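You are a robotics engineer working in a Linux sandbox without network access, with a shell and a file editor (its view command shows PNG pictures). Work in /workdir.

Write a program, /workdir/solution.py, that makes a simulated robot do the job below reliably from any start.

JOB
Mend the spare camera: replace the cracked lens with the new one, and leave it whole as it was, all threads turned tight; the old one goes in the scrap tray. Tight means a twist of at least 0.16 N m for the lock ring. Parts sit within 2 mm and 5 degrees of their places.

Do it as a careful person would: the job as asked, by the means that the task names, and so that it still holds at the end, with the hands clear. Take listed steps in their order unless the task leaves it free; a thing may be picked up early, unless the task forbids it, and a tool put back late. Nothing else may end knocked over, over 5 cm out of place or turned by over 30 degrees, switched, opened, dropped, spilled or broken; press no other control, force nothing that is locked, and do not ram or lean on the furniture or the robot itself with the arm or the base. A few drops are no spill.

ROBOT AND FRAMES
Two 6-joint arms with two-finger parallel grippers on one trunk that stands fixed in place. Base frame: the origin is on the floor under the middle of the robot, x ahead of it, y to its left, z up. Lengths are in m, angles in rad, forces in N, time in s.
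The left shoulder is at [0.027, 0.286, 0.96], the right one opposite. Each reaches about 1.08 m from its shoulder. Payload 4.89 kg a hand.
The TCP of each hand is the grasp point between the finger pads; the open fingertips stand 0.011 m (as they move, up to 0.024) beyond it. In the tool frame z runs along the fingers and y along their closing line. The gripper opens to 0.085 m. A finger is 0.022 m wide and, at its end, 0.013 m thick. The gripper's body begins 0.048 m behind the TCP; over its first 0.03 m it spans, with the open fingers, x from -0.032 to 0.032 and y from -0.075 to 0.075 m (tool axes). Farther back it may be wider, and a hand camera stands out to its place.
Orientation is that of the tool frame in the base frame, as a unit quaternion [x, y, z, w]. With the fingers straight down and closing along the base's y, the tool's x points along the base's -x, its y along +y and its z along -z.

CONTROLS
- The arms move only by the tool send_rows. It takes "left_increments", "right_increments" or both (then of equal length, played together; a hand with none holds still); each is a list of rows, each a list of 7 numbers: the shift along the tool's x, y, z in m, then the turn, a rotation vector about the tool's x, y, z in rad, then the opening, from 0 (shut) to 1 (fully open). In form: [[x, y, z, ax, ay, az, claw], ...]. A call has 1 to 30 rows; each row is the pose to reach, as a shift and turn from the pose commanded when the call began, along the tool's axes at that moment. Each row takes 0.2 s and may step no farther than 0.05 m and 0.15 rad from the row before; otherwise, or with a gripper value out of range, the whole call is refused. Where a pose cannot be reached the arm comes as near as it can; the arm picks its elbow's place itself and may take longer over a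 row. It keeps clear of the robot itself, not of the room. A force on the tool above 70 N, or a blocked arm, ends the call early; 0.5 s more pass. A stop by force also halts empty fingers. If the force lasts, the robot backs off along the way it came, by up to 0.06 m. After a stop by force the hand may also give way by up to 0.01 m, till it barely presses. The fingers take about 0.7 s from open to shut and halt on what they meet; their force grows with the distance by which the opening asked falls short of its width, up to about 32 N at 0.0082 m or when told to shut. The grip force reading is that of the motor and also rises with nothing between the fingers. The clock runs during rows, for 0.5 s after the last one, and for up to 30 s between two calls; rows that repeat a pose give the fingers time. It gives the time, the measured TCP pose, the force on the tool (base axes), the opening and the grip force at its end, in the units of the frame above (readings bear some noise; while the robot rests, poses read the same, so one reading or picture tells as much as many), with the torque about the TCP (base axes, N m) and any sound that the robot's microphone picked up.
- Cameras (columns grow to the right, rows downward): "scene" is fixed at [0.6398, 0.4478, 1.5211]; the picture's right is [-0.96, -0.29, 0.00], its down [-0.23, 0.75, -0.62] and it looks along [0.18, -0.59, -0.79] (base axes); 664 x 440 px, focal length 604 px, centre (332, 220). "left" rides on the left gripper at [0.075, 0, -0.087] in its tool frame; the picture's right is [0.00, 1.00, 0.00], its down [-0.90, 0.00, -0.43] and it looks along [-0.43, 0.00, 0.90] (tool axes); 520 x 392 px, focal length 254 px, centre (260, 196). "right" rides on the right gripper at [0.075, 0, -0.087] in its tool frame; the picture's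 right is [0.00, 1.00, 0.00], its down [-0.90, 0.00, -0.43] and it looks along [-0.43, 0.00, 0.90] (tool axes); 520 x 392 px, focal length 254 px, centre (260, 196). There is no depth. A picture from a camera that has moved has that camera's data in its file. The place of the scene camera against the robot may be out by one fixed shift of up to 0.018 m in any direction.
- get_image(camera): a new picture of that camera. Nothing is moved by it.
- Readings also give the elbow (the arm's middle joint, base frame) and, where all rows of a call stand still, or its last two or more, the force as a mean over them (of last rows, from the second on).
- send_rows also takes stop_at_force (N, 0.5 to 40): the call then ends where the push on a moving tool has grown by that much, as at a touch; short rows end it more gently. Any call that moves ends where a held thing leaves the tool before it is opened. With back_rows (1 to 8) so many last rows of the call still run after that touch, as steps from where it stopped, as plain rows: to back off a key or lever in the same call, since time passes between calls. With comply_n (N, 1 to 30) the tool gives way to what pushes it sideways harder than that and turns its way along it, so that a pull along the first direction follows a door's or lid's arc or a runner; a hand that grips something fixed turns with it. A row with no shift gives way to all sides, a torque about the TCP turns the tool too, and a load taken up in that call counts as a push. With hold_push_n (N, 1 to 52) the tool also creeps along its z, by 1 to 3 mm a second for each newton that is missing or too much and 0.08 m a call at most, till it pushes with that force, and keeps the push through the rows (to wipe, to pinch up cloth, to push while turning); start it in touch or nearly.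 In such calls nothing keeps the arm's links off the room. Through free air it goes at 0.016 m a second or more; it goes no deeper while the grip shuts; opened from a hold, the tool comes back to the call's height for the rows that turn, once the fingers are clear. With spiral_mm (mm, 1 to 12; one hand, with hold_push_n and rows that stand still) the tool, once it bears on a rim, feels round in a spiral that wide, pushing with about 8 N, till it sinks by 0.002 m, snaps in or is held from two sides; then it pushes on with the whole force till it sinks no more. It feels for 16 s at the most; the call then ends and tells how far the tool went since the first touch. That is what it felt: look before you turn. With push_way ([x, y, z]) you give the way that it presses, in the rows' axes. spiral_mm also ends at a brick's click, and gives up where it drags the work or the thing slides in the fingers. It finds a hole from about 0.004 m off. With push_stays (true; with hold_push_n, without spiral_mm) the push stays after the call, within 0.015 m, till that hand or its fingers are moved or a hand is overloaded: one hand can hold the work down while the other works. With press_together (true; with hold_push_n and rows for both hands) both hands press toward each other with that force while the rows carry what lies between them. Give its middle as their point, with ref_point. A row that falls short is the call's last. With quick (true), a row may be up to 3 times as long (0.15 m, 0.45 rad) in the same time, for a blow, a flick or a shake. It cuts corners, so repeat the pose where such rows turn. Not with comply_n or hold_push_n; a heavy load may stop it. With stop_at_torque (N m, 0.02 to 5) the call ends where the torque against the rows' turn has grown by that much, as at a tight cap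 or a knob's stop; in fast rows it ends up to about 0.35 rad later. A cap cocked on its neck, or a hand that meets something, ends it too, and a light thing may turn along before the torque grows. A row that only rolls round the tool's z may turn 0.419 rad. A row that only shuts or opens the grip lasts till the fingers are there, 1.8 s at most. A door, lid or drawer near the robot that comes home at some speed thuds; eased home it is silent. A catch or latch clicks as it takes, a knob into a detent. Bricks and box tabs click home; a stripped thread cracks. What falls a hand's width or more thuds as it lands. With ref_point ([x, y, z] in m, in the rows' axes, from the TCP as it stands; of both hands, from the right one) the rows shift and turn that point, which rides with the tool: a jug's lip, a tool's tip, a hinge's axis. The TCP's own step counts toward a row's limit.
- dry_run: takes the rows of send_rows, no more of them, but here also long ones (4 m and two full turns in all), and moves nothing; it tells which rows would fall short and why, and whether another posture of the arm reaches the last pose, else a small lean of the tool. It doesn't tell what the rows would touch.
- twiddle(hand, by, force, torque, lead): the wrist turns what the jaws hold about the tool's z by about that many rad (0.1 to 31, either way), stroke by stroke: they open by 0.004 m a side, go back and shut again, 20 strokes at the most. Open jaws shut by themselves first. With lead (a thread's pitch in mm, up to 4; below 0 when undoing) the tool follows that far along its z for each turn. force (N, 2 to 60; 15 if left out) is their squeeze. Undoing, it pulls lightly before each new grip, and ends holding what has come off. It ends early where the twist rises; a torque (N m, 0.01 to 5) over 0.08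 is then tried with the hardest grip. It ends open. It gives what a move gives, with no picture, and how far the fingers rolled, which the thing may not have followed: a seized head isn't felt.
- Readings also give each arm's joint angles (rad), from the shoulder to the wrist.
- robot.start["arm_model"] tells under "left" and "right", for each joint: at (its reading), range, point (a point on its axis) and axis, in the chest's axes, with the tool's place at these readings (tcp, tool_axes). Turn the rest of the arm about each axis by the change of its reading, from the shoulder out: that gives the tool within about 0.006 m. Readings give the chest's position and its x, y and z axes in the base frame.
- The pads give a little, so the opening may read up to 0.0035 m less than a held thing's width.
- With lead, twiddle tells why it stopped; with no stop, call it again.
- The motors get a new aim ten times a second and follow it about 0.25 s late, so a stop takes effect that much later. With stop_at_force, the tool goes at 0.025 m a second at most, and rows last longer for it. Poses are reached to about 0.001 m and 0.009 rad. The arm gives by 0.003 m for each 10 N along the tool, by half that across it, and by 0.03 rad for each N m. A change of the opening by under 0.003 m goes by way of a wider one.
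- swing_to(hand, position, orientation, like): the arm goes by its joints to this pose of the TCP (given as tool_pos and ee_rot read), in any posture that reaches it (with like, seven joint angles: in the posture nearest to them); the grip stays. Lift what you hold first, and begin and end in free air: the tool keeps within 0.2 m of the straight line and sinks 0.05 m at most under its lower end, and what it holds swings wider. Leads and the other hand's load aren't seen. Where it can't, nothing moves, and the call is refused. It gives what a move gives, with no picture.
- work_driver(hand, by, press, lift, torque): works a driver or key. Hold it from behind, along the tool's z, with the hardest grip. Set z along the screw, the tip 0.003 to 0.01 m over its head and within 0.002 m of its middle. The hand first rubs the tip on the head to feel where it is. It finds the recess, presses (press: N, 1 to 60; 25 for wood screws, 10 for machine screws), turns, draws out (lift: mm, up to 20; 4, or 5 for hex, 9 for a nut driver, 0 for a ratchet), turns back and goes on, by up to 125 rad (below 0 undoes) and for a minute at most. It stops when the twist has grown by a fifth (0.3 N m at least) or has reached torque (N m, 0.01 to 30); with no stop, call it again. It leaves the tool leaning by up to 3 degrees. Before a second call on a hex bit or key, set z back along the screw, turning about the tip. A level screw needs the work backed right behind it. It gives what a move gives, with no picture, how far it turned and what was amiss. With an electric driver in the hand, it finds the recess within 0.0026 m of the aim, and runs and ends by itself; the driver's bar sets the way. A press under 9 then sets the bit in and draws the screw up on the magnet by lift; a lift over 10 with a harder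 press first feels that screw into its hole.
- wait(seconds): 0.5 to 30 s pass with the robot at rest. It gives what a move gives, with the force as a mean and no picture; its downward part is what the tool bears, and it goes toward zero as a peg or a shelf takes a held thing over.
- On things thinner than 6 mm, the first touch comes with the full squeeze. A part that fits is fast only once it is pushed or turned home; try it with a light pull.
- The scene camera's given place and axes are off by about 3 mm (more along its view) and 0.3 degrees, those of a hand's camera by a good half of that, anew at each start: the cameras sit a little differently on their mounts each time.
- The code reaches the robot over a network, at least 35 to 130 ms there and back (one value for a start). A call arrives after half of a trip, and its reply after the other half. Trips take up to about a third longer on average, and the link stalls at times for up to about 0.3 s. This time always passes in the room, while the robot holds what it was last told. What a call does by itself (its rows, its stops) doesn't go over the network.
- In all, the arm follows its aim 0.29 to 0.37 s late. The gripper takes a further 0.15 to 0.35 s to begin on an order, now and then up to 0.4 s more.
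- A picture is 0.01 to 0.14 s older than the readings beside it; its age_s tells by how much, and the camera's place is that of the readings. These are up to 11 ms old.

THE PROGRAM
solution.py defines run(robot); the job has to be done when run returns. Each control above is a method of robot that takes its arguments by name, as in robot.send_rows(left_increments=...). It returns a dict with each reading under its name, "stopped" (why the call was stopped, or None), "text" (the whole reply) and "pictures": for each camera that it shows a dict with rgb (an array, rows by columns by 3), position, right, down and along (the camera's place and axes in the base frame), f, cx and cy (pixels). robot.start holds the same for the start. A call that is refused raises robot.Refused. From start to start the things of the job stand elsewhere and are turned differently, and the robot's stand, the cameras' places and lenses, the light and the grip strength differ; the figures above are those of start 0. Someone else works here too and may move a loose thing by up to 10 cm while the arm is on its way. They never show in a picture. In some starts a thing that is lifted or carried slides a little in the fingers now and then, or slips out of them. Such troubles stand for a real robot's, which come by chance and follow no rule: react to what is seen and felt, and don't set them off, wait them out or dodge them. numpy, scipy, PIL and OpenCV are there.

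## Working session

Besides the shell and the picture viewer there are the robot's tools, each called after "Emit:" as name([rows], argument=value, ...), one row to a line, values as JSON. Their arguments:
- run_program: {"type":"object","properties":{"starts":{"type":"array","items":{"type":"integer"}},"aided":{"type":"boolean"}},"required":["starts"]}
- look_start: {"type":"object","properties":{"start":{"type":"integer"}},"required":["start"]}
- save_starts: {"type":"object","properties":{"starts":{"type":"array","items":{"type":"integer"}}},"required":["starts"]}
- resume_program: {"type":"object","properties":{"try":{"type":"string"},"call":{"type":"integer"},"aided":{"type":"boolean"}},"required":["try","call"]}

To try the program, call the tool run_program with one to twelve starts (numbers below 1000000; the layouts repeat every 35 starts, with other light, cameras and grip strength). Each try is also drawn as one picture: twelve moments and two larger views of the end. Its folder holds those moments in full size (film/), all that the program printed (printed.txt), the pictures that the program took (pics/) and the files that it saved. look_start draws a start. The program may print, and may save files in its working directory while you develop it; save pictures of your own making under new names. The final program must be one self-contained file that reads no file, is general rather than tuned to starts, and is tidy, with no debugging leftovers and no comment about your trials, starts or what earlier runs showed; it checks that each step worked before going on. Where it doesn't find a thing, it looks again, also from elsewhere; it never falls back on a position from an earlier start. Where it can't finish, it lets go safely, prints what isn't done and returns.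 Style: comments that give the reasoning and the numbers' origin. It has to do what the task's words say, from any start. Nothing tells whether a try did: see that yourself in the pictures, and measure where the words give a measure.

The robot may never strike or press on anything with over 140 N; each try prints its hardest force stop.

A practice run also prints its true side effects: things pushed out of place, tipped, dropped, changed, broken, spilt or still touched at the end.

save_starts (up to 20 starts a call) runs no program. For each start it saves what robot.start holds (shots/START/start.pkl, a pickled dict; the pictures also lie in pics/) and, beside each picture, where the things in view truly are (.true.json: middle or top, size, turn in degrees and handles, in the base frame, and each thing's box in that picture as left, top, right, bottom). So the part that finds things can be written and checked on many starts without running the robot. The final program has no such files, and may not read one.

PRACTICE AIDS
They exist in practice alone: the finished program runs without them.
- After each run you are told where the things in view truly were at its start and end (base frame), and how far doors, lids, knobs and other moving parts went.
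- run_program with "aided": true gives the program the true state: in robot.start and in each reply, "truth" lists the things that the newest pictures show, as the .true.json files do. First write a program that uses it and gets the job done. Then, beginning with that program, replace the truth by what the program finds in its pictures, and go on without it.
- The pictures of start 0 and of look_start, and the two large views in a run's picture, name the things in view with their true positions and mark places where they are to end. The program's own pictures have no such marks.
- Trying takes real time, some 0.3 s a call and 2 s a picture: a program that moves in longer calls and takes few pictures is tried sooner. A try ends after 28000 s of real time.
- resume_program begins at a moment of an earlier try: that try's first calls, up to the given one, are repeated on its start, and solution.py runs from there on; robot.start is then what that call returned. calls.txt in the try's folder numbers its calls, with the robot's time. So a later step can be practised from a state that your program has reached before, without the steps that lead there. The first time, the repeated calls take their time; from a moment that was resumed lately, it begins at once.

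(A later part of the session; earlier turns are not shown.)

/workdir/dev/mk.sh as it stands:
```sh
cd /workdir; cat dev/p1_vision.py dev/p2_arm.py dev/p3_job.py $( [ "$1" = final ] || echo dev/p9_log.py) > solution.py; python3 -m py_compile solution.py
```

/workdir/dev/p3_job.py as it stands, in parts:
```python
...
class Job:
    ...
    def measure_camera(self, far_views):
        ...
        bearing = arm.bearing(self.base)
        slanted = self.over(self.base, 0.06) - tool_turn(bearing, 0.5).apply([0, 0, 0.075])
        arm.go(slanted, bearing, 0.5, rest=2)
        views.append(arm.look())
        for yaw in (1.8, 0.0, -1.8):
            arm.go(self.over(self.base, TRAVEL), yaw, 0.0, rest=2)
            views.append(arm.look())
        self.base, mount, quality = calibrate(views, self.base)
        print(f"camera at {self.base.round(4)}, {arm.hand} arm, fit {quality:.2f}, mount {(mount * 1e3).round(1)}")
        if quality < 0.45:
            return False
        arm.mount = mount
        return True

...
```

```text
#116 send r t315 [0.8808, -0.0412, 0.8522] F[0.1, 0.3, -0.1] w49.5 {'stop_at_force': 3.0} 
#117 send r t318 [0.8802, -0.0411, 0.8386] F[1.0, 0.5, 0.5] w49.5 {'stop_at_force': 3.0} stopped in row 15 (right hand): TOUCH
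  above seat 19.6
#118 send r t327 [0.8806, -0.0402, 0.8184] F[1.2, 0.3, 0.8] w49.5 {'hold_push_n': 8, 'spiral_mm': 3} the right tool went since the first touch: [0.0002, 0.001, -0.0203] | stopped in row 3 (right hand): it sank and bears again, or is held from two sides; the commanded pose is now the measured one
#119 send r t328 [0.8806, -0.0402, 0.8185] F[0.4, -0.5, 0.7] w49.5 {'stop_at_force': 3.0} stopped in row 3 (right hand): TOUCH
  above seat -0.5
#120 send r t330 [0.88, -0.0405, 0.8181] F[0.4, 0.1, 0.1] w64.0  
#121 send r t331 [0.8792, -0.0395, 0.8591] F[0.0, -0.6, 0.3] w64.0  
#122 send r t333 [0.8792, -0.0397, 0.8594] F[-0.1, 0.0, -0.6] w64.0  
#123 pic right N[0.88, -0.04, 0.797] t0 y117.0 H[0.88, -0.04, 0.809] t0 y-71.0 R[0.88, -0.04, 0.803] t0 y-97.0
  on camera lock ring [ 0.  -0.1  0.6] 0.021 0.69
Done: put the lock ring back
#124 send r t334 [0.8792, -0.0397, 0.8594] F[-0.1, 0.1, -0.2] w64.0  
#125 send r t336 [0.88, -0.0407, 0.8291] F[0.9, 0.1, -0.4] w64.0 {'stop_at_force': 6.0} 
#126 send r t338 [0.8803, -0.0401, 0.8182] F[0.4, 0.3, 0.5] w64.0 {'stop_at_force': 6.0} 
#127 twid r t409 [0.8803, -0.0402, 0.8154] F[-0.5, 0.0, 0.4] w73.8 {'by': 31, 'force': 30, 'torque': 0.32, 'lead': 1.5} fingers rolled: 17.977 | strokes: 7
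#128 twid r t435 [0.8803, -0.0401, 0.8157] F[0.4, -0.7, -0.2] w73.8 {'by': 31, 'force': 30, 'torque': 0.32, 'lead': 1.5} fingers rolled: 0.663 | strokes: 2 | stopped: the twist at the wrist rose to the torque asked for
#129 send r t436 [0.8792, -0.0403, 0.8604] F[0.0, 0.1, 0.0] w73.8  
#130 send r t439 [0.8803, -0.0402, 0.8603] F[0.1, -0.2, 0.4] w73.8  
#131 pic right R[0.88, -0.04, 0.799] t0 y-97.0
  on camera lock ring [0.1 0.  0.3] 0.011 0.65
Done: tighten the lock ring
#132 send r t444 [0.4825, -0.363, 1.061] F[0.3, 0.2, -0.6] w73.8

start 2: the program ran to its end; ended at 444 s after 141 calls; force stops 0; side effects: none; picture: runs/014_start2/film.png
truly, at the start (base frame, m): new lens middle [0.78, -0.104, 0.764], turned 31.0 degrees; lens hood middle [0.83, 0.01, 0.809], turned -90.0 degrees; lock ring middle [0.83, 0.01, 0.799], turned -90.0 degrees; cracked lens middle [0.83, 0.01, 0.797], turned -90.0 degrees; scrap tray top [0.86, 0.18, 0.754], turned -90.0 degrees; scrap tray middle [0.86, 0.18, 0.761], turned -90.0 degrees
truly, at the end (base frame, m): new lens middle [0.83, 0.009, 0.797], turned 13.0 degrees; lens hood middle [0.83, 0.01, 0.809], turned -88.0 degrees; lock ring middle [0.83, 0.01, 0.799], turned -104.0 degrees; cracked lens middle [0.859, 0.179, 0.768], turned -88.0 degrees; scrap tray top [0.86, 0.18, 0.754], turned -90.0 degrees
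67.9 {'stop_at_force': 6.0} 
#118 pic right 
#119 send r t313 [0.8759, -0.1176, 0.7736] F[0.6, 0.0, 0.1] w67.9 {'stop_at_force': 3.0} 
#120 pic right 
#121 send r t316 [0.8759, -0.1177, 0.7737] F[0.7, 0.5, 0.2] w49.6  
#122 send r t318 [0.8766, -0.1178, 0.8593] F[0.4, -0.3, 0.5] w49.6  
#123 send r t320 [0.832, 0.0116, 0.8585] F[0.2, -0.3, 0.0] w49.6  
#124 pic right R[0.832, 0.012, 0.842] t0 y-108.0 rel[0.0, 0.4, -16.5]
  held lock ring [ 1.1  0.3 -1.3] [-0.001 -0.001  1.   ] 0.93
#125 send r t322 [0.8301, 0.0108, 0.8521] F[0.3, -0.4, -0.1] w49.6 {'stop_at_force': 3.0} 
#126 send r t325 [0.8291, 0.01, 0.8394] F[0.0, -0.1, 0.5] w49.6 {'stop_at_force': 3.0} stopped in row 15 (right hand): TOUCH
  above seat 19.2
#127 send r t330 [0.8286, 0.0101, 0.8189] F[-0.3, 0.1, 0.6] w49.2 {'hold_push_n': 8, 'spiral_mm': 3} the right tool went since the first touch: [-0.0009, 0.0005, -0.0199] | stopped in row 3 (right hand): it sank and bears again, or is held from two sides; the commanded pose is now the measured one
#128 send r t331 [0.8286, 0.0101, 0.8189] F[0.3, 0.5, 0.2] w49.2 {'stop_at_force': 3.0} stopped in row 3 (right hand): TOUCH
  above seat -1.3
#129 send r t332 [0.8286, 0.0101, 0.8189] F[-0.8, 0.1, 0.4] w63.8  
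#130 send r t334 [0.829, 0.0096, 0.8594] F[-0.5, 0.6, 0.3] w63.8  
#131 send r t335 [0.8305, 0.0097, 0.8594] F[-0.1, 0.0, 1.1] w63.8  
#132 pic right N[0.83, 0.009, 0.797] t0 y13.0 H[0.83, 0.01, 0.809] t0 y-88.0 R[0.83, 0.01, 0.803] t0 y-103.0
  on camera lock ring [-0.   0.1 -0.1] 0.021 0.7
Done: put the lock ring back
#133 send r t336 [0.8305, 0.0097, 0.8594] F[0.6, -1.3, -0.1] w63.8  
#134 send r t338 [0.8297, 0.009, 0.8269] F[0.7, -0.9, -0.3] w63.8 {'stop_at_force': 6.0} 
#135 send r t340 [0.8294, 0.01, 0.818] F[0.5, 0.1, 0.8] w63.8 {'stop_at_force': 6.0} 
#136 twid r t411 [0.8299, 0.0101, 0.8145] F[0.1, -0.7, -0.2] w73.5 {'by': 31, 'force': 30, 'torque': 0.32, 'lead': 1.5} fingers rolled: 17.977 | strokes: 7
#137 twid r t436 [0.8297, 0.0099, 0.815] F[0.4, 0.1, 0.2] w73.3 {'by': 31, 'force': 30, 'torque': 0.32, 'lead': 1.5} fingers rolled: 0.681 | strokes: 2 | stopped: the twist at the wrist rose to the torque asked for
#138 send r t438 [0.8286, 0.0101, 0.8586] F[-0.5, 0.3, -1.0] w73.3  
#139 send r t440 [0.8301, 0.0101, 0.8595] F[0.5, -0.1, 0.0] w73.3  
#140 pic right R[0.83, 0.01, 0.799] t0 y-104.0
  on camera lock ring [-0.  -0.1  0.2] 0.016 0.65
Done: tighten the lock ring
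#141 send r t444 [0.4811, -0.3584, 1.0571] F[0.4, -0.7, 0.6] w73.3
```

```bash
cd /workdir && for s in 4 30 21 23 7 9 12 13 22 27 1 2; do echo "== $s"; grep -E "^camera at|held|above seat|on camera" runs/014_start$s/printed.txt | sed -e 's/  held/H/; s/  above seat/as/; s/  on camera/OC/; s/lock ring/R/; s/lens hood/Hd/; s/new lens/N/; s/cracked lens/C/' | tr '\n' ';' | sed -e 's/  */ /g'; echo; done
```

```text
== 4
camera at [ 0.7297 -0.0403 0.7492], right arm, fit 0.86, mount [ 0. 1.4 -0.2 2.4 -1.9 -0.4];#25 twid r t143 [0.7301, -0.0404, 0.8244] F[-0.3, 0.4, -1.2] w49.8 {'by': -31, 'force': 30, 'torque': 0.6, 'lead': -1.5} fingers rolled: -6.283 | strokes: 3 | stopped: it has come off its thread and is still held;H R [ 0.2 -0.1 -0.9] [-0.003 0.004 1. ] 0.95;H Hd [ 0.5 -0.3 -1.2] [ 0.001 -0.003 1. ] 0.95;H Hd [ 0.6 0. -11.2] [ 0.012 -0.004 1. ] 0.9;H C [ 2.5 0.4 -2.2] [-0.031 -0.004 0.999] 0.96;H N [ 4.7 -0.1 -2.1] [-0.027 -0.003 1. ] 0.92;as 9.7;#84 send r t256 [0.7274, -0.04, 0.8205] F[-0.6, -0.3, 2.6] w27.5 {'hold_push_n': 8, 'spiral_mm': 3} the right tool went since the first touch: [0.0026, 0.0005, -0.012] | stopped in row 3 (right hand): it sank and bears again, or is held from two sides; the commanded pose is now the measured one;as -2.4;OC N [-0. 0.1 -0.6] 0.016 0.95;H Hd [ 1.1 0.1 -1.1] [ 0.002 -0.012 1. ] 0.85;as -0.7;OC Hd [-0.2 -0.4 -0.7] 0.016 1.0;H R [ 0.9 -0.1 -0.3] [-0.008 0.004 1. ] 0.89;as 19.6;#123 send r t324 [0.7314, -0.0403, 0.8173] F[0.5, 0.4, 0.2] w49.1 {'hold_push_n': 8, 'spiral_mm': 3} the right tool went since the first touch: [0.0017, 0.0002, -0.0207] | stopped in row 3 (right hand): it sank and bears again, or is held from two sides; the commanded pose is now the measured one;as -1.4;OC R [ 0.1 -0.1 -0.1] 0.023 0.69;OC R [ 0. -0.2 0.1] 0.014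 0.65;
== 30
camera at [0.8804 0.0596 0.7505], left arm, fit 0.82, mount [-0.5 0.7 0.1 4.4 0.2 -2.8];#25 twid l t146 [0.8802, 0.0593, 0.8272] F[-0.4, 0.2, -0.7] w50.0 {'by': -31, 'force': 30, 'torque': 0.6, 'lead': -1.5} fingers rolled: -6.283 | strokes: 3 | stopped: it has come off its thread and is still held;H R [ 1. -0.3 -3. ] [-0.005 0.016 1. ] 0.98;H Hd [-0.7 0.2 -0.9] [ 0.002 -0.002 1. ] 0.9;H C [ 0.7 -0. -1.8] [-0.017 -0.005 1. ] 0.95;H N [ 2.7 0.1 -1.5] [-0.02 -0.004 1. ] 0.93;as 10.3;#78 send l t250 [0.8793, 0.0605, 0.8212] F[0.0, 0.5, 1.3] w27.7 {'hold_push_n': 8, 'spiral_mm': 3} the left tool went since the first touch: [0.0022, 0.0012, -0.0122] | stopped in row 3 (left hand): it sank and bears again, or is held from two sides; the commanded pose is now the measured one;as -2.2;OC N [-0.1 0.1 0.4] 0.023 0.82;H Hd [ 0.3 0.2 -0.6] [0. 0.002 1. ] 0.86;as 14.6;#97 send l t286 [0.8787, 0.0601, 0.8255] F[1.4, 0.1, 0.2] w34.1 {'hold_push_n': 8, 'spiral_mm': 3} the left tool went since the first touch: [-0.0015, 0.0003, 0.0003] | stopped in row 3 (left hand): it sank and bears again, or is held from two sides; the commanded pose is now the measured one;as -0.5;OC Hd [-0.1 0.3 -0.8] 0.014 1.0;H R [ 0.6 -0.2 -0.6] [-0.003 0.003 1. ] 0.86;as -0.1;OC R [ 0. 0. -0.] 0.026 0.69;OC R [0. 0.2 0. ] 0.014 0.65;
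== 21
camera at [ 0.8796 -0.04 0.7495], right arm, fit 0.81, mount [ 1.3 1.1 4.5 2.5 -0.5 4.8];#25 twid r t142 [0.8804, -0.0402, 0.8245] F[0.0, 0.3, -0.1] w50.1 {'by': -31, 'force': 30, 'torque': 0.6, 'lead': -1.5} fingers rolled: -6.283 | strokes: 3 | stopped: it has come off its thread and is still held;H R [ 0.2 0.3 -0.6] [0.006 0.012 1. ] 0.97;H Hd [-0.6 -0.2 -0.4] [ 0.002 -0.005 1. ] 0.85;H C [ 3.6 -1.3 -2. ] [-0.034 -0.007 0.999] 0.94;H N [ 0.5 -0.1 -5.7] [-0.017 -0.003 1. ] 0.9;as 9.9;#80 send r t254 [0.8824, -0.04, 0.8251] F[-0.4, 0.3, 0.9] w27.6 {'hold_push_n': 8, 'spiral_mm': 3} the right tool went since the first touch: [0.0025, 0.0008, -0.0111] | stopped in row 3 (right hand): it sank and bears again, or is held from two sides; the commanded pose is now the measured one;as -1.6;OC N [ 0.3 -0.1 0.2] 0.022 0.84;H Hd [ 0.1 0.4 -0.3] [ 0.002 -0.006 1. ] 0.8;as -0.9;OC Hd [ 0.1 -0.5 -0.9] 0.017 1.0;H R [1.2 0.3 0.2] [0.002 0.002 1. ] 0.81;as -0.1;OC R [ 0.1 -0.4 -0.8] 0.024 0.64;OC R [ 0.1 -0.2 -0.4] 0.013 0.64;
== 23
camera at [ 0.8802 -0.1402 0.7496], right arm, fit 0.86, mount [-1.4 2.3 2.4 3. 6. -3.6];#25 twid r t143 [0.8802, -0.1401, 0.8261] F[0.3, 0.5, 0.5] w49.9 {'by': -31, 'force': 30, 'torque': 0.6, 'lead': -1.5} fingers rolled: -6.283 | strokes: 3 | stopped: it has come off its thread and is still held;H R [ 0.7 -0.3 -2.4] [0. 0.014 1. ] 0.98;H Hd [ 0.1 -0.1 -0.1] [0.008 0.004 1. ] 0.74;H C [ 3.3 -0.2 -2.6] [-0.036 -0.001 0.999] 0.85;H N [ 2.4 -0.3 -3.1] [-0.025 -0.003 1. ] 0.91;as 9.8;#78 send r t242 [0.8798, -0.1403, 0.8219] F[-0.1, -0.7, 0.7] w27.9 {'hold_push_n': 8, 'spiral_mm': 3} the right tool went since the first touch: [0.002, -0.0005, -0.012] | stopped in row 3 (right hand): it sank and bears again, or is held from two sides; the commanded pose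 is now the measured one;as -2.2;OC N [-0. -0.1 -0.1] 0.006 0.9;H Hd [-0.1 -0. -0.2] [0.003 0.002 1. ] 0.71;as -0.6;OC Hd [-0.6 -0.4 -1.3] 0.031 1.0;H R [ 0.9 -0.2 -2.4] [-0.001 -0.007 1. ] 0.82;as -0.6;OC R [ 0.1 -0.1 0.1] 0.019 0.68;OC R [-0.1 0.1 0.5] 0.031 0.64;
== 7
camera at [ 0.8802 -0.1405 0.7495], right arm, fit 0.83, mount [ 0.6 0.5 4.1 -0.6 -3.2 0.2];#25 twid r t140 [0.8807, -0.1408, 0.8252] F[0.2, -0.3, 0.3] w50.2 {'by': -31, 'force': 30, 'torque': 0.6, 'lead': -1.5} fingers rolled: -6.283 | strokes: 3 | stopped: it has come off its thread and is still held;H R [ 1.1 -0.2 -1. ] [-0.007 0.011 1. ] 0.94;H Hd [-0.3 -0. -0. ] [ 0.011 -0.007 1. ] 0.8;H C [ 4. -0.1 -3.5] [-0.048 -0.005 0.999] 0.84;H N [ 2.9 -0.2 -2.2] [-0.041 0.001 0.999] 0.91;as 9.6;#79 send r t240 [0.8801, -0.1403, 0.8212] F[0.9, 0.0, 1.7] w27.9 {'hold_push_n': 8, 'spiral_mm': 3} the right tool went since the first touch: [0.0023, 0.0002, -0.0117] | stopped in row 3 (right hand): it sank and bears again, or is held from two sides; the commanded pose is now the measured one;as -2.0;OC N [ 0.4 0. -1.1] 0.015 0.87;H Hd [ 0.4 0. -1.4] [-0.012 -0.015 1. ] 0.75;as 13.3;#98 send r t273 [0.8816, -0.1394, 0.8243] F[-1.4, -0.6, 1.3] w35.2 {'hold_push_n': 8, 'spiral_mm': 3} the right tool went since the first touch: [0.0015, 0.0015, 0.0] | stopped in row 3 (right hand): it sank and bears again, or is held from two sides; the commanded pose is now the measured one;as -1.5;OC Hd [ 1.4 0.6 -1.3] 0.007 0.99;H R [ 0.7 -0. 0.3] [-0.007 0.007 1. ] 0.8;as 19.6;#117 send r t310 [0.8798, -0.1396, 0.8172] F[0.2, 0.7, 0.9] w50.0 {'hold_push_n': 8, 'spiral_mm': 3} the right tool went since the first touch: [0.0003, 0.0005, -0.0206] | stopped in row 3 (right hand): it sank and bears again, or is held from two sides; the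 commanded pose is now the measured one;as -1.2;OC R [-0.2 0.1 0.1] 0.013 0.69;OC R [-0.3 0.1 0.1] 0.01 0.65;
== 9
camera at [0.7301 0.0101 0.7499], right arm, fit 0.83, mount [ 1.1 -2.9 -0.1 1.1 -1. 1.8];#25 twid r t143 [0.7298, 0.0092, 0.8248] F[-0.3, 0.1, 0.2] w49.9 {'by': -31, 'force': 30, 'torque': 0.6, 'lead': -1.5} fingers rolled: -6.283 | strokes: 3 | stopped: it has come off its thread and is still held;H R [-0.1 -0.2 -1.1] [0.002 0.019 1. ] 0.98;H Hd [-0.7 0.2 -1.7] [ 0.016 -0.001 1. ] 0.76;H C [ 3.3 0.2 -3. ] [-0.023 0.004 1. ] 0.9;H N [ 3.7 0.3 -2.5] [-0.01 -0.002 1. ] 0.92;as 9.4;#79 send r t246 [0.7299, 0.0097, 0.8218] F[-0.1, -0.9, 0.7] w27.9 {'hold_push_n': 8, 'spiral_mm': 3} the right tool went since the first touch: [0.003, 0.0004, -0.0113] | stopped in row 3 (right hand): it sank and bears again, or is held from two sides; the commanded pose is now the measured one;as -2.1;OC N [ 0.5 -0.2 -0.4] 0.007 0.92;H Hd [ 0.7 0.2 -1.4] [ 0.008 -0.005 1. ] 0.81;as -1.4;OC Hd [ 0.2 -0.3 -1.4] 0.014 1.0;H R [ 1.1 -0.1 -0.1] [ 0. -0.004 1. ] 0.94;as -0.8;OC R [-0. -0.3 -0.5] 0.01 0.68;OC R [-0. -0.2 -0.5] 0.019 0.64;
== 12
camera at [ 0.83 -0.1399 0.7497], right arm, fit 0.82, mount [-1.9 3. 0.4 -0.7 3.5 -4.7];#25 twid r t141 [0.831, -0.1401, 0.8253] F[0.1, -0.2, -0.2] w50.1 {'by': -31, 'force': 30, 'torque': 0.6, 'lead': -1.5} fingers rolled: -6.283 | strokes: 3 | stopped: it has come off its thread and is still held;H R [ 0.3 0. -2.3] [-0.004 0.025 1. ] 0.98;H Hd [ 1.5 0.4 -0.5] [ 0.006 -0.007 1. ] 0.85;H C [ 3.3 0.2 -1.1] [-0.034 0.001 0.999] 0.99;H N [ 3.4 0.2 -1.8] [-0.022 -0. 1. ] 0.92;as 9.8;#79 send r t245 [0.8286, -0.1402, 0.8207] F[0.7, -0.3, 1.4] w27.7 {'hold_push_n': 8, 'spiral_mm': 3} the right tool went since the first touch: [0.0031, -0.0008, -0.012]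 | stopped in row 3 (right hand): it sank and bears again, or is held from two sides; the commanded pose is now the measured one;as -2.3;OC N [ 0.4 -0.2 -0.6] 0.009 0.9;H Hd [ 1.6 0.3 -1.9] [-0.007 -0.004 1. ] 0.79;as 13.7;#98 send r t278 [0.8287, -0.1417, 0.8256] F[0.1, 1.2, 0.0] w35.0 {'hold_push_n': 8, 'spiral_mm': 3} the right tool went since the first touch: [-0.0006, -0.0019, 0.0002] | stopped in row 3 (right hand): it sank and bears again, or is held from two sides; the commanded pose is now the measured one;as -1.3;OC Hd [ 0.2 -0.8 -1.4] 0.015 0.99;H R [ 0.1 0.4 -2.9] [ 0.005 -0.005 1. ] 0.89;as 19.0;#117 send r t312 [0.8303, -0.1402, 0.8203] F[-0.3, -0.1, 1.2] w49.6 {'hold_push_n': 8, 'spiral_mm': 3} the right tool went since the first touch: [-0.0002, 0.0, 0.0] | stopped in row 3 (right hand): it sank and bears again, or is held from two sides; the commanded pose is now the measured one;as -1.5;OC R [-0.1 0.1 -0.2] 0.007 0.7;OC R [-0.1 -0. -0.3] 0.008 0.64;
== 13
camera at [ 0.7801 -0.0402 0.7507], right arm, fit 0.80, mount [ 0.1 1.6 -1.2 2.1 -1.2 1. ];#25 twid r t144 [0.7792, -0.0406, 0.8254] F[-0.2, -0.6, 0.3] w50.3 {'by': -31, 'force': 30, 'torque': 0.6, 'lead': -1.5} fingers rolled: -6.283 | strokes: 3 | stopped: it has come off its thread and is still held;H R [-0.1 0.4 -0.7] [-0.007 0.005 1. ] 0.92;H Hd [-0.3 0.5 -0.9] [-0. 0.001 1. ] 0.81;H C [ 6.4 0.2 -6. ] [-0.084 -0.01 0.996] 0.65;H N [ 2.6 0.2 -0.5] [-0.026 0.004 1. ] 0.9;as 9.5;#87 send r t263 [0.7806, -0.0399, 0.8226] F[0.4, -0.2, -0.2] w27.6 {'hold_push_n': 8, 'spiral_mm': 3} the right tool went since the first touch: [0.0025, 0.0009, -0.0092] | stopped in row 3 (right hand): it sank and bears again, or is held from two sides; the commanded pose is now the measured one;as -0.1;OC N [1.5 0.1 2.7]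 0.028 0.71;H Hd [ 2.2 0.3 -2.8] [-0.02 -0. 1. ] 0.8;as 15.9;#106 send r t297 [0.781, -0.0389, 0.8255] F[0.1, -1.4, 1.9] w35.1 {'hold_push_n': 8, 'spiral_mm': 3} the right tool went since the first touch: [0.002, 0.0012, -0.0001] | stopped in row 3 (right hand): it sank and bears again, or is held from two sides; the commanded pose is now the measured one;as -3.1;OC Hd [ 1.3 0.9 -1.3] 0.017 1.0;H R [ 1.3 0.2 -1.8] [0. 0.003 1. ] 0.82;as 19.4;#125 send r t340 [0.7775, -0.04, 0.8355] F[1.5, 0.4, 1.1] w49.2 {'hold_push_n': 8, 'spiral_mm': 3} the right tool went since the first touch: [-0.0017, 0.0004, -0.0055] | stopped in row 3 (right hand): it sank and bears again, or is held from two sides; the commanded pose is now the measured one;as 13.8;#127 send r t349 [0.7804, -0.0411, 0.8357] F[-0.4, -0.5, 1.2] w49.2 {'hold_push_n': 8, 'spiral_mm': 3} the right tool went since the first touch: [0.0025, -0.0013, 0.0003] | stopped in row 3 (right hand): it sank and bears again, or is held from two sides; the commanded pose is now the measured one;as 13.9;H R [ 3.1 0.1 -1.7] [-0.249 0. 0.968] 0.89;as 17.7;#134 send r t385 [0.7804, -0.0382, 0.8372] F[0.7, 0.2, 1.5] w48.7 {'hold_push_n': 8, 'spiral_mm': 4} the right tool went since the first touch: [0.0038, 0.0026, -0.002] | stopped in row 3 (right hand): it sank and bears again, or is held from two sides; the commanded pose is now the measured one;as 15.2;#136 send r t398 [0.7765, -0.0415, 0.8266] F[1.3, 0.1, 1.0] w48.7 {'hold_push_n': 8, 'spiral_mm': 4} the right tool went since the first touch: [-0.0034, -0.0026, -0.01] | stopped in row 3 (right hand): it sank and bears again, or is held from two sides; the commanded pose is now the measured one;as 5.0;#138 send r t404 [0.7781, -0.0401, 0.8201] F[0.8, -0.3, 1.4] w48.7 {'hold_push_n':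 8, 'spiral_mm': 4} the right tool went since the first touch: [0.0016, 0.0011, -0.0065] | stopped in row 3 (right hand): it sank and bears again, or is held from two sides; the commanded pose is now the measured one;H R [ 2.4 0.1 -1.3] [ 0. -0.001 1. ] 0.85;as 19.1;#143 send r t418 [0.7779, -0.0403, 0.8204] F[1.4, 1.5, 0.5] w48.7 {'hold_push_n': 8, 'spiral_mm': 5} the right tool went since the first touch: [-0.0002, 0.0, -0.0001] | stopped in row 3 (right hand): it sank and bears again, or is held from two sides; the commanded pose is now the measured one;as -0.8;OC R [-0.1 0. -0.2] 0.016 0.66;OC R [ 0.1 0.2 -0.5] 0.011 0.65;
== 22
camera at [ 0.7799 -0.14 0.7499], right arm, fit 0.84, mount [ 0.1 1.4 1.5 2.1 -2. -2.4];#25 twid r t141 [0.7784, -0.1402, 0.8253] F[-0.4, -0.5, -0.3] w49.9 {'by': -31, 'force': 30, 'torque': 0.6, 'lead': -1.5} fingers rolled: -6.283 | strokes: 3 | stopped: it has come off its thread and is still held;H R [-0.2 0.2 -1.2] [ 0.006 -0.019 1. ] 0.98;H Hd [-0.1 0.3 -0. ] [ 0.002 -0. 1. ] 0.9;H C [ 3.1 0.1 -2.9] [-0.027 -0.004 1. ] 0.86;H N [ 3.3 0.2 -3.7] [-0.031 0.002 1. ] 0.92;as 8.9;#78 send r t243 [0.7793, -0.1398, 0.8223] F[-0.6, -0.5, 1.2] w28.1 {'hold_push_n': 8, 'spiral_mm': 3} the right tool went since the first touch: [0.0035, 0.0008, -0.0119] | stopped in row 3 (right hand): it sank and bears again, or is held from two sides; the commanded pose is now the measured one;as -2.8;OC N [ 0.2 0.2 -0.4] 0.009 0.9;H Hd [ 1. 0.4 -0.3] [-0.002 -0.001 1. ] 0.89;as 14.5;#97 send r t277 [0.7785, -0.1413, 0.8245] F[1.3, 2.3, 1.7] w35.1 {'hold_push_n': 8, 'spiral_mm': 3} the right tool went since the first touch: [-0.0012, -0.0012, 0.0001] | stopped in row 3 (right hand): it sank and bears again, or is held from two sides; the commanded pose is now the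 measured one;as -0.7;OC Hd [ 0.2 -0.9 -1.1] 0.009 0.99;H R [ 1.3 0.1 -1.1] [-0.006 0.004 1. ] 0.9;as 19.3;#116 send r t314 [0.7779, -0.1401, 0.8195] F[1.2, 0.9, 1.6] w49.9 {'hold_push_n': 8, 'spiral_mm': 3} the right tool went since the first touch: [-0.0008, -0.0004, -0.0203] | stopped in row 3 (right hand): it sank and bears again, or is held from two sides; the commanded pose is now the measured one;as -0.8;OC R [ 0.1 -0.1 0.1] 0.005 0.69;OC R [-0.1 -0.1 0.3] 0.009 0.65;
== 27
camera at [0.73 0.0601 0.7496], right arm, fit 0.80, mount [ 0.1 1.3 6.3 -1.6 -0.6 0.3];#25 twid r t145 [0.73, 0.0599, 0.8263] F[0.1, 0.1, 0.4] w50.0 {'by': -31, 'force': 30, 'torque': 0.6, 'lead': -1.5} fingers rolled: -6.283 | strokes: 3 | stopped: it has come off its thread and is still held;H R [-0.6 0.2 -2.4] [0.005 0.019 1. ] 0.96;H Hd [ 2.5 0.2 -3.4] [-0.031 0.006 1. ] 0.73;H C [ 0.3 -0. -1.5] [-0.019 0.003 1. ] 0.91;H N [ 2.4 0.3 -1.4] [-0.023 0.005 1. ] 0.92;as 10.1;#79 send r t248 [0.7294, 0.0598, 0.8206] F[0.5, -0.2, 0.7] w28.1 {'hold_push_n': 8, 'spiral_mm': 3} the right tool went since the first touch: [0.0023, 0.0001, -0.0118] | stopped in row 3 (right hand): it sank and bears again, or is held from two sides; the commanded pose is now the measured one;as -1.9;OC N [ 0.5 0.3 -0. ] 0.049 0.8;H Hd [ 0.9 0.3 -1.4] [-0.003 -0.002 1. ] 0.81;as -1.3;OC Hd [ 0.4 -0.1 -1.3] 0.007 0.99;H R [ 0.6 0.5 -1.5] [ 0.002 -0.002 1. ] 0.91;as 19.6;#116 send r t311 [0.7281, 0.0599, 0.819] F[0.1, 0.3, 1.1] w49.1 {'hold_push_n': 8, 'spiral_mm': 3} the right tool went since the first touch: [-0.0015, 0.0007, -0.0203] | stopped in row 3 (right hand): it sank and bears again, or is held from two sides; the commanded pose is now the measured one;as -1.3;OC R [-0. -0.2 -0.3] 0.017 0.69;OC R [-0.2 -0. -0.7]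 0.007 0.64;
== 1
camera at [ 0.8805 -0.0402 0.7502], right arm, fit 0.87, mount [0.6 2.2 1.6 7.3 0.1 4.5];#25 twid r t146 [0.8802, -0.0403, 0.825] F[0.3, -0.1, -0.2] w50.0 {'by': -31, 'force': 30, 'torque': 0.6, 'lead': -1.5} fingers rolled: -6.283 | strokes: 3 | stopped: it has come off its thread and is still held;H R [ 1.3 -0.2 -0.8] [-0.003 0.019 1. ] 0.93;H Hd [-0.8 -0.2 -1.3] [ 0.001 -0.005 1. ] 0.93;H C [ 1.7 0.2 -1. ] [-0.028 -0.002 1. ] 0.93;H N [ 4. -0.1 -0.9] [-0.026 0.003 1. ] 0.9;as 10.3;#81 send r t262 [0.8785, -0.0403, 0.8208] F[0.2, 0.6, 2.2] w27.9 {'hold_push_n': 8, 'spiral_mm': 3} the right tool went since the first touch: [0.0016, -0.0006, -0.012] | stopped in row 3 (right hand): it sank and bears again, or is held from two sides; the commanded pose is now the measured one;as -1.9;OC N [ 0.2 -0.1 -0.2] 0.011 0.91;H Hd [ 0.2 -0.1 3.7] [-0.005 0.001 1. ] 0.8;as -0.4;OC Hd [-0.2 -0. -0.6] 0.02 0.98;H R [ 0.5 -0.1 0.4] [0.009 0.002 1. ] 0.8;as 19.6;#118 send r t327 [0.8806, -0.0402, 0.8184] F[1.2, 0.3, 0.8] w49.5 {'hold_push_n': 8, 'spiral_mm': 3} the right tool went since the first touch: [0.0002, 0.001, -0.0203] | stopped in row 3 (right hand): it sank and bears again, or is held from two sides; the commanded pose is now the measured one;as -0.5;OC R [ 0. -0.1 0.6] 0.021 0.69;OC R [0.1 0. 0.3] 0.011 0.65;
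== 2
camera at [0.8302 0.0099 0.7497], right arm, fit 0.81, mount [ 0.7 2.4 -3.5 2.5 -0.7 -6.2];#26 twid r t146 [0.8298, 0.0097, 0.8253] F[0.3, -0.9, -0.1] w50.2 {'by': -31, 'force': 30, 'torque': 0.6, 'lead': -1.5} fingers rolled: -6.283 | strokes: 3 | stopped: it has come off its thread and is still held;H R [ 0.4 0. -0.9] [0.006 0.022 1. ] 0.96;H Hd [ 2.2 0.2 -2.1] [ 0.002 -0.003 1. ] 0.88;H C [0.8 2.4 0.3] [-0.022 0.001 1. ] 0.92;H N [ 3.5 0. -1.1] [-0.019 0.006 1. ] 0.9;as 9.8;#90 send r t270 [0.8284, 0.0095, 0.82] F[-0.7, 0.2, 0.2] w28.1 {'hold_push_n': 8, 'spiral_mm': 3} the right tool went since the first touch: [0.0032, -0.0008, -0.012] | stopped in row 3 (right hand): it sank and bears again, or is held from two sides; the commanded pose is now the measured one;as -2.3;OC N [ 0.1 -0.1 0.2] 0.022 0.77;H Hd [ 0.2 -0.1 -1.3] [-0.003 -0.014 1. ] 0.75;as -0.9;OC Hd [-0.1 -0.3 -0.9] 0.002 0.97;H R [ 1.1 0.3 -1.3] [-0.001 -0.001 1. ] 0.93;as 19.2;#127 send r t330 [0.8286, 0.0101, 0.8189] F[-0.3, 0.1, 0.6] w49.2 {'hold_push_n': 8, 'spiral_mm': 3} the right tool went since the first touch: [-0.0009, 0.0005, -0.0199] | stopped in row 3 (right hand): it sank and bears again, or is held from two sides; the commanded pose is now the measured one;as -1.3;OC R [-0. 0.1 -0.1] 0.021 0.7;OC R [-0. -0.1 0.2] 0.016 0.65;
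```

```bash
cd /workdir && sed -n 1,200p runs/014_start13/printed.txt | cut -c1-230 | sed -e "s/stopped in row . (right hand): it sank and bears again, or is held from two sides; the commanded pose is now the measured one/SANK/; s/{'stop_at_force': /sf/; s/the right tool went since the first touch/went/" | sed -n 18,165p
```

```text
#16 pic right 
#17 send r t27 [0.7001, -0.0958, 0.9594] F[-0.5, 0.8, 0.2] w85.2  
#18 pic right 
#19 send r t29 [0.8907, -0.1975, 0.9596] F[-0.1, -0.6, 1.1] w85.2  
#20 pic right 
#21 send r t31 [0.7805, -0.0375, 0.8627] F[-0.1, -0.1, 0.3] w63.3  
#22 send r t33 [0.7794, -0.04, 0.8249] F[0.6, 0.1, -0.3] w63.3 sf6.0} 
#23 send r t36 [0.7801, -0.0403, 0.8145] F[0.1, -0.1, 0.4] w63.3 sf6.0} 
#24 twid r t110 [0.7799, -0.0403, 0.8195] F[0.0, 0.0, -0.1] w73.8 {'by': -31, 'force': 30, 'torque': 0.6, 'lead': -1.5} fingers rolled: -15.533 | strokes: 6
#25 twid r t144 [0.7792, -0.0406, 0.8254] F[-0.2, -0.6, 0.3] w50.3 {'by': -31, 'force': 30, 'torque': 0.6, 'lead': -1.5} fingers rolled: -6.283 | strokes: 3 | stopped: it has come off its thread and is still held
#26 send r t148 [0.7798, -0.0403, 0.861] F[0.8, 0.5, -0.4] w50.3 sf12} 
#27 send r t152 [0.692, -0.0409, 0.8612] F[0.0, -0.7, -1.1] w49.3  
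#28 send r t154 [0.6831, -0.0423, 0.8603] F[0.0, -0.3, -0.8] w49.3  
#29 pic right R[0.683, -0.042, 0.843] t1 y-98.0 rel[-0.1, 0.3, -17.3]
  held lock ring [-0.1  0.4 -0.7] [-0.007  0.005  1.   ] 0.92
#30 send r t158 [0.6823, -0.0424, 0.7862] F[-0.8, -0.6, 0.0] w49.3 sf3.0} 
#31 send r t160 [0.6825, -0.0425, 0.7747] F[-0.1, 0.9, 0.6] w49.1 sf3.0} stopped in row 9 (right hand): TOUCH
#32 send r t162 [0.6825, -0.0425, 0.7747] F[-0.3, 0.9, -0.1] w63.8  
#33 send r t164 [0.6833, -0.0426, 0.86] F[0.6, 0.3, 0.8] w63.8  
Done: take off the lock ring
#34 send r t166 [0.8046, -0.0391, 0.9584] F[-0.7, 0.2, 0.4] w85.2  
#35 pic right R[0.682, -0.042, 0.757] t0 y-99.0
#36 send r t167 [0.7001, -0.0964, 0.9574] F[-0.1, 0.0, 0.1] w85.2  
#37 pic right 
#38 send r t170 [0.8902, -0.1987, 0.957] F[0.2, -0.8, 0.2] w85.2  
#39 pic right 
#40 send r t172 [0.7818, -0.0403, 0.8583] F[0.2, 0.5, 0.4] w52.9  
#41 send r t173 [0.7813, -0.0397, 0.8376] F[0.3, 0.1, 0.7] w52.9 sf6.0} 
#42 send r t176 [0.7807, -0.0392, 0.825] F[-0.1, -0.7, -0.2] w52.9 sf3.0} 
#43 send r t178 [0.7807, -0.0392, 0.8252] F[0.2, 1.1, 0.5] w35.1  
#44 send r t181 [0.7811, -0.0401, 0.8594] F[-0.4, -0.4, -0.7] w35.1 sf12} 
#45 send r t184 [0.8508, -0.1626, 0.8596] F[-0.4, -0.3, -1.1] w35.1  
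#46 pic right H[0.85, -0.162, 0.843] t1 y-90.0 rel[-0.8, 0.6, -16.6]
  held lens hood [-0.3  0.5 -0.9] [-0.     0.001  1.   ] 0.81
#47 send r t187 [0.8507, -0.1625, 0.7937] F[-0.4, -0.8, -0.1] w35.1 sf3.0} 
#48 send r t190 [0.8502, -0.1629, 0.7805] F[-0.3, -0.6, 0.5] w35.1 sf3.0} stopped in row 9 (right hand): TOUCH
#49 send r t191 [0.8502, -0.1628, 0.7805] F[0.1, -0.4, 0.0] w49.4  
#50 send r t194 [0.8504, -0.1623, 0.8606] F[0.1, 0.9, 0.3] w49.4  
Done: take off the hood
#51 send r t196 [0.8054, -0.0398, 0.961] F[-1.0, -0.4, 0.0] w85.1  
#52 pic right H[0.849, -0.163, 0.764] t0 y-89.0
#53 send r t198 [0.7818, -0.0385, 0.8627] F[-0.1, 0.3, 0.9] w45.8  
#54 send r t200 [0.7818, -0.0399, 0.8355] F[-0.5, 0.6, 0.0] w45.8 sf6.0} 
#55 send r t202 [0.7797, -0.04, 0.8224] F[0.8, -0.4, 0.8] w45.8 sf3.0} 
#56 send r t204 [0.7797, -0.04, 0.8225] F[0.4, -1.1, 0.6] w27.9  
#57 send r t208 [0.7806, -0.0408, 0.8616] F[0.0, -0.8, -0.1] w27.9 sf12} 
#58 send r t211 [0.7717, 0.0536, 0.8612] F[-0.3, 1.0, -0.3] w27.9  
#59 pic right C[0.772, 0.054, 0.836] t0 y-10.0 rel[0.3, 0.4, -25.2]
  held cracked lens [ 6.4  0.2 -6. ] [-0.084 -0.01   0.996] 0.65
#60 send r t214 [0.7713, 0.0488, 0.8111] F[0.5, 0.1, -1.0] w27.9 sf3.0} 
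#61 send r t216 [0.7717, 0.0486, 0.7973] F[-0.5, 1.0, 0.0] w27.9 sf3.0} stopped in row 10 (right hand): TOUCH
#62 send r t217 [0.7717, 0.0486, 0.7973] F[-0.4, -0.5, -0.1] w35.4  
#63 send r t220 [0.7714, 0.048, 0.8597] F[0.6, 0.6, -0.3] w35.4  
Done: put the cracked lens in the tray
#64 send r t222 [0.8037, -0.0416, 0.9577] F[0.2, -0.4, 0.7] w85.4  
#65 pic right C[0.772, 0.049, 0.771] t3 y-10.0
#66 send r t224 [0.7957, -0.1346, 0.9085] F[0.0, 0.4, 0.7] w85.4  
#67 pic right 
#68 send r t227 [0.7612, -0.1349, 0.859] F[-0.1, 0.3, 0.1] w46.4  
#69 send r t230 [0.7605, -0.1346, 0.8076] F[-0.2, -0.3, -0.7] w46.4 sf6.0} 
#70 pic right N[0.702, -0.191, 0.764] t0 y-23.0
#71 send r t232 [0.7622, -0.135, 0.8586] F[-0.3, 0.3, -0.6] w85.1  
#72 send r t234 [0.794, -0.1364, 0.9089] F[1.0, 0.1, 0.5] w85.1  
#73 pic right 
#74 send r t236 [0.7355, -0.1898, 0.9078] F[0.2, -0.1, 0.2] w85.1  
#75 pic right 
#76 send r t238 [0.7028, -0.1901, 0.8595] F[-0.3, -0.4, 0.2] w46.0  
#77 send r t241 [0.7016, -0.1917, 0.8088] F[-1.1, 0.1, -0.2] w46.0 sf6.0} 
#78 pic right 
#79 send r t243 [0.702, -0.1905, 0.7871] F[0.2, 1.1, -0.5] w46.0 sf3.0} 
#80 pic right 
#81 send r t245 [0.7019, -0.1904, 0.7871] F[-0.6, 0.0, 0.5] w27.6  
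#82 send r t248 [0.7011, -0.19, 0.8604] F[-1.3, -0.7, 0.0] w27.6  
#83 send r t250 [0.7795, -0.0408, 0.8606] F[-0.6, 0.7, -1.8] w27.6  
#84 pic right N[0.78, -0.041, 0.838] t0 y-23.0 rel[0.5, -0.2, -22.6]
  held new lens [ 2.6  0.2 -0.5] [-0.026  0.004  1.   ] 0.9
#85 send r t252 [0.777, -0.0405, 0.8406] F[-0.3, -1.2, 0.0] w27.6 sf3.0} 
#86 send r t255 [0.7779, -0.0409, 0.8322] F[0.0, 0.6, 0.5] w27.6 sf3.0} stopped in row 10 (right hand): TOUCH
  above seat 9.5
#87 send r t263 [0.7806, -0.0399, 0.8226] F[0.4, -0.2, -0.2] w27.6 {'hold_push_n': 8, 'spiral_mm': 3} went: [0.0025, 0.0009, -0.0092] | stopped in row 3 (right hand): it sank and bears again, o
#88 send r t264 [0.7806, -0.04, 0.8226] F[-0.3, -0.4, 0.4] w27.6 sf3.0} stopped in row 4 (right hand): TOUCH
  above seat -0.1
#89 send r t266 [0.7806, -0.04, 0.8226] F[-0.2, 0.6, -0.5] w41.6  
#90 send r t267 [0.7812, -0.0407, 0.8607] F[0.2, -0.9, 0.6] w41.6  
#91 send r t268 [0.7807, -0.04, 0.8608] F[-0.3, -0.4, 0.1] w41.6  
#92 pic right N[0.781, -0.04, 0.8] t9 y-22.0
  on camera new lens [1.5 0.1 2.7] 0.028 0.71
Done: put in the new lens
#93 send r t270 [0.8831, -0.1644, 0.9124] F[-0.1, -0.4, 0.1] w85.0  
#94 pic right 
#95 send r t272 [0.8498, -0.1616, 0.8615] F[-0.4, -0.5, 0.1] w52.9  
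#96 send r t275 [0.8491, -0.1632, 0.8103] F[0.7, 0.6, 0.0] w52.9 sf6.0} 
#97 pic right 
#98 send r t278 [0.8492, -0.162, 0.7808] F[-0.4, -0.6, -0.4] w52.9 sf3.0} 
#99 pic right 
#100 send r t280 [0.8492, -0.1619, 0.7808] F[0.2, -1.0, 0.1] w35.1  
#101 send r t283 [0.8502, -0.1629, 0.8605] F[-0.2, 0.0, 0.1] w35.1  
#102 send r t285 [0.78, -0.0404, 0.8609] F[0.1, 0.7, -0.1] w35.1  
#103 pic right H[0.78, -0.04, 0.844] t0 y-89.0 rel[0.0, 0.4, -16.9]
  held lens hood [ 2.2  0.3 -2.8] [-0.02 -0.    1.  ] 0.8
#104 send r t287 [0.7775, -0.0404, 0.8505] F[0.1, 0.2, -0.1] w35.1 sf3.0} 
#105 send r t289 [0.7783, -0.04, 0.8444] F[0.9, -0.2, 1.4] w35.1 sf3.0} stopped in row 8 (right hand): TOUCH
  above seat 15.9
#106 send r t297 [0.781, -0.0389, 0.8255] F[0.1, -1.4, 1.9] w35.1 {'hold_push_n': 8, 'spiral_mm': 3} went: [0.002, 0.0012, -0.0001] | stopped in row 3 (right hand): it sank and bears again, or 
#107 send r t298 [0.7809, -0.039, 0.8254] F[-0.5, -0.2, 0.6] w35.1 sf3.0} stopped in row 1 (right hand): TOUCH
  above seat -3.1
#108 send r t300 [0.7813, -0.0386, 0.8256] F[-0.4, -0.5, -0.3] w49.1  
#109 send r t301 [0.782, -0.0373, 0.8619] F[0.0, -0.2, -0.6] w49.1  
#110 send r t302 [0.7816, -0.0388, 0.8611] F[0.0, -0.3, 0.5] w49.1  
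#111 pic right N[0.78, -0.04, 0.797] t0 y-15.0 H[0.781, -0.039, 0.809] t0 y-87.0
  on camera lens hood [ 1.3  0.9 -1.3] 0.017 1.0
Done: put the hood back
#112 send r t304 [0.7168, -0.0397, 0.9092] F[0.3, 0.2, 0.4] w85.1  
#113 pic right 
#114 send r t305 [0.6832, -0.0412, 0.8613] F[-0.1, 0.8, 0.3] w68.1  
#115 send r t309 [0.6813, -0.0418, 0.7987] F[-0.2, -0.1, -0.3] w68.1 sf6.0} 
#116 pic right 
#117 send r t311 [0.6816, -0.0418, 0.775] F[-0.3, -0.3, -0.9] w68.1 sf3.0} 
#118 pic right 
#119 send r t314 [0.6816, -0.0418, 0.7749] F[0.8, 0.5, -0.4] w49.2  
#120 send r t316 [0.6813, -0.0428, 0.8609] F[-0.1, 0.8, -0.4] w49.2  
#121 send r t318 [0.7788, -0.0408, 0.8605] F[0.2, 0.3, -0.1] w49.2  
#122 pic right R[0.78, -0.041, 0.843] t0 y-99.0 rel[1.2, -0.2, -17.5]
  held lock ring [ 1.3  0.2 -1.8] [0.    0.003 1.   ] 0.82
#123 send r t320 [0.7791, -0.0403, 0.8547] F[1.4, -0.8, 0.1] w49.2 sf3.0} 
#124 send r t323 [0.7789, -0.0405, 0.8411] F[0.4, 0.4, 0.4] w49.2 sf3.0} stopped in row 14 (right hand): TOUCH
  above seat 19.4
#125 send r t340 [0.7775, -0.04, 0.8355] F[1.5, 0.4, 1.1] w49.2 {'hold_push_n': 8, 'spiral_mm': 3} went: [-0.0017, 0.0004, -0.0055] | stopped in row 3 (right hand): it sank and bears again, or 
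#126 send r t341 [0.7778, -0.0398, 0.8355] F[-0.4, 0.2, 1.6] w49.2 sf3.0} stopped in row 4 (right hand): TOUCH
  above seat 13.8
#127 send r t349 [0.7804, -0.0411, 0.8357] F[-0.4, -0.5, 1.2] w49.2 {'hold_push_n': 8, 'spiral_mm': 3} went: [0.0025, -0.0013, 0.0003] | stopped in row 3 (right hand): it sank and bears again, 
#128 send r t350 [0.7803, -0.0409, 0.8356] F[-0.4, -0.9, 0.8] w49.2 sf3.0} stopped in row 3 (right hand): TOUCH
  above seat 13.9
#129 send r t367 [0.7782, -0.0416, 0.8355] F[2.1, 4.9, 6.2] w49.2 {'hold_push_n': 8, 'spiral_mm': 3} went: [-0.002, -0.0009, -0.0001]
#130 send r t369 [0.7769, -0.0436, 0.8557] F[0.0, -0.7, 0.6] w48.7  
#131 pic right N[0.78, -0.041, 0.797] t0 y57.0 H[0.78, -0.041, 0.809] t0 y-80.0 rel[3.1, 2.6, -46.7] R[0.778, -0.044, 0.838] t16 y-101.0 rel[1.1, -0.4, -17.7]
  held lock ring [ 3.1  0.1 -1.7] [-0.249  0.     0.968] 0.89
#132 send r t371 [0.7764, -0.0408, 0.8527] F[0.1, 0.5, -0.2] w48.7 sf3.0} 
#133 send r t374 [0.7764, -0.0412, 0.8393] F[0.6, -0.1, 0.3] w48.7 sf3.0} stopped in row 15 (right hand): TOUCH
  above seat 17.7
#134 send r t385 [0.7804, -0.0382, 0.8372] F[0.7, 0.2, 1.5] w48.7 {'hold_push_n': 8, 'spiral_mm': 4} went: [0.0038, 0.0026, -0.002] | stopped in row 3 (right hand): it sank and bears again, or 
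#135 send r t386 [0.7797, -0.0389, 0.8368] F[-0.9, 0.0, 0.9] w48.7 sf3.0} stopped in row 3 (right hand): TOUCH
  above seat 15.2
#136 send r t398 [0.7765, -0.0415, 0.8266] F[1.3, 0.1, 1.0] w48.7 {'hold_push_n': 8, 'spiral_mm': 4} went: [-0.0034, -0.0026, -0.01] | stopped in row 3 (right hand): it sank and bears again, or
#137 send r t399 [0.7764, -0.0413, 0.8266] F[0.1, 0.2, 0.6] w48.7 sf3.0} stopped in row 3 (right hand): TOUCH
  above seat 5.0
#138 send r t404 [0.7781, -0.0401, 0.8201] F[0.8, -0.3, 1.4] w48.7 {'hold_push_n': 8, 'spiral_mm': 4} went: [0.0016, 0.0011, -0.0065] | stopped in row 3 (right hand): it sank and bears again, o
#139 send r t407 [0.7786, -0.0399, 0.8601] F[-0.1, 0.1, -0.4] w48.7  
```

```bash
cd /workdir && cat > dev/p9_log.py <<'EOF'


import builtins as _b, traceback as _tb
_run = run
_logf = None
def print(*a):
    global _logf
    if _logf is None: _logf = open('log.txt', 'w')
    line = ' '.join(str(x) for x in a)
    _logf.write(line + '\n'); _logf.flush()
    if not line.startswith(('#', '  ', 'Done', 'The camera')): _b.print(line[:200])
class _Log:
    def __init__(s, r):
        s.r=r; s.start=r.start; s.Refused=r.Refused; s.n=0; s.last=r.start; s.h='right'; s.prev={}
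    def __getattr__(s, name):
        def call(**kw):
            rep=getattr(s.r,name)(**kw); s.n+=1
            if name=='get_image':
                out=[]
                for x in rep.get('truth') or []:
                    if 'centre' in x and x['name'] in ('new lens','cracked lens','lens hood','lock ring','scrap tray'):
                        k={'new lens':'N','cracked lens':'C','lens hood':'H','lock ring':'R','scrap tray':'T'}[x['name']]
                        v=(tuple(x['centre']),x['tilt'])
                        rel=np.array(x['centre'])-s.last[s.h+'_tool_pos']
                        if s.prev.get(k)!=v: out.append('%s%s t%s y%s'%(k,x['centre'],x['tilt'],x['yaw'])+(' rel%s'%np.round(rel*1e3,1).tolist() if np.linalg.norm(rel)<0.05 else ''))
                        s.prev[k]=v
                print('#%d pic %s'%(s.n,kw['camera'][0]),' '.join(out).replace(', ',','))
                return rep
            if name=='dry_run': return rep
            h=s.h=kw.get('hand') or ('left' if 'left_increments' in kw else 'right' if 'right_increments' in kw else s.h)
            s.last=rep
            short={'stop_at_force':'sf','hold_push_n':'push','spiral_mm':'sp'}
            opt=' '.join('%s%s'%(short.get(k,k),v) for k,v in kw.items() if not k.endswith('increments') and k not in('hand','push_way','lead','force'))
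            ex=[l for l in rep['text'].split('\n') if not l.startswith(('left_','right_','clock','chest','right joints','left joints'))]
            ex=' | '.join(ex).replace("the force on the tool changed by as much as was asked; the commanded pose now lies on the row's line, as far along as the tool got",'TOUCH')
            ex=ex.replace("it sank and bears again, or is held from two sides; the commanded pose is now the measured one",'SANK').replace('tool went since the first touch','went').replace('stopped in ','').replace(' (right hand)','').replace(' (left hand)','')
            print('#%d %s %s t%.0f %s F%.0f,%.0f,%.0f w%.1f %s %s'%(s.n,name[:2],h[0],rep['clock'],','.join('%.1f'%(v*1e3) for v in rep[h+'_tool_pos']),*rep[h+'_ft_force'],rep[h+'_width']*1e3,opt,ex))
            return rep
        return call
def run(robot):
    _run(_Log(robot))
EOF
sed -i 's/print(f"camera at/print(f"  camera at/' dev/p3_job.py && bash dev/mk.sh && grep -n "t[0-9]* y" runs/014_start4/printed.txt | grep -E "H\[" | cut -c1-150 | head -12
```

```text
3:#3 pic right N[0.724, -0.151, 0.764] t0 y-165.0 H[0.73, -0.04, 0.809] t0 y-90.0 R[0.73, -0.04, 0.799] t0 y-90.0 C[0.73, -0.04, 0.797] t0 y-90.0 T[0.
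31:#29 pic right H[0.73, -0.041, 0.809] t0 y-90.0 R[0.644, 0.072, 0.842] t0 y-90.0 rel[0.3, -0.2, -16.5]
50:#46 pic right H[0.639, -0.138, 0.844] t0 y-90.0 rel[1.1, 0.2, -16.2]
56:#51 pic right H[0.632, -0.042, 0.832] t0 y-75.0 rel[0.5, 0.5, -26.1]
64:#57 pic right H[0.632, -0.043, 0.764] t0 y-75.0
114:#100 pic right H[0.731, -0.04, 0.842] t0 y-67.0 rel[1.0, 0.4, -15.7]
123:#107 pic right H[0.729, -0.041, 0.809] t0 y-67.0 rel[-1.4, -1.5, -48.9]
149:#128 pic right H[0.73, -0.04, 0.809] t0 y-59.0 R[0.73, -0.04, 0.803] t0 y-104.0
```

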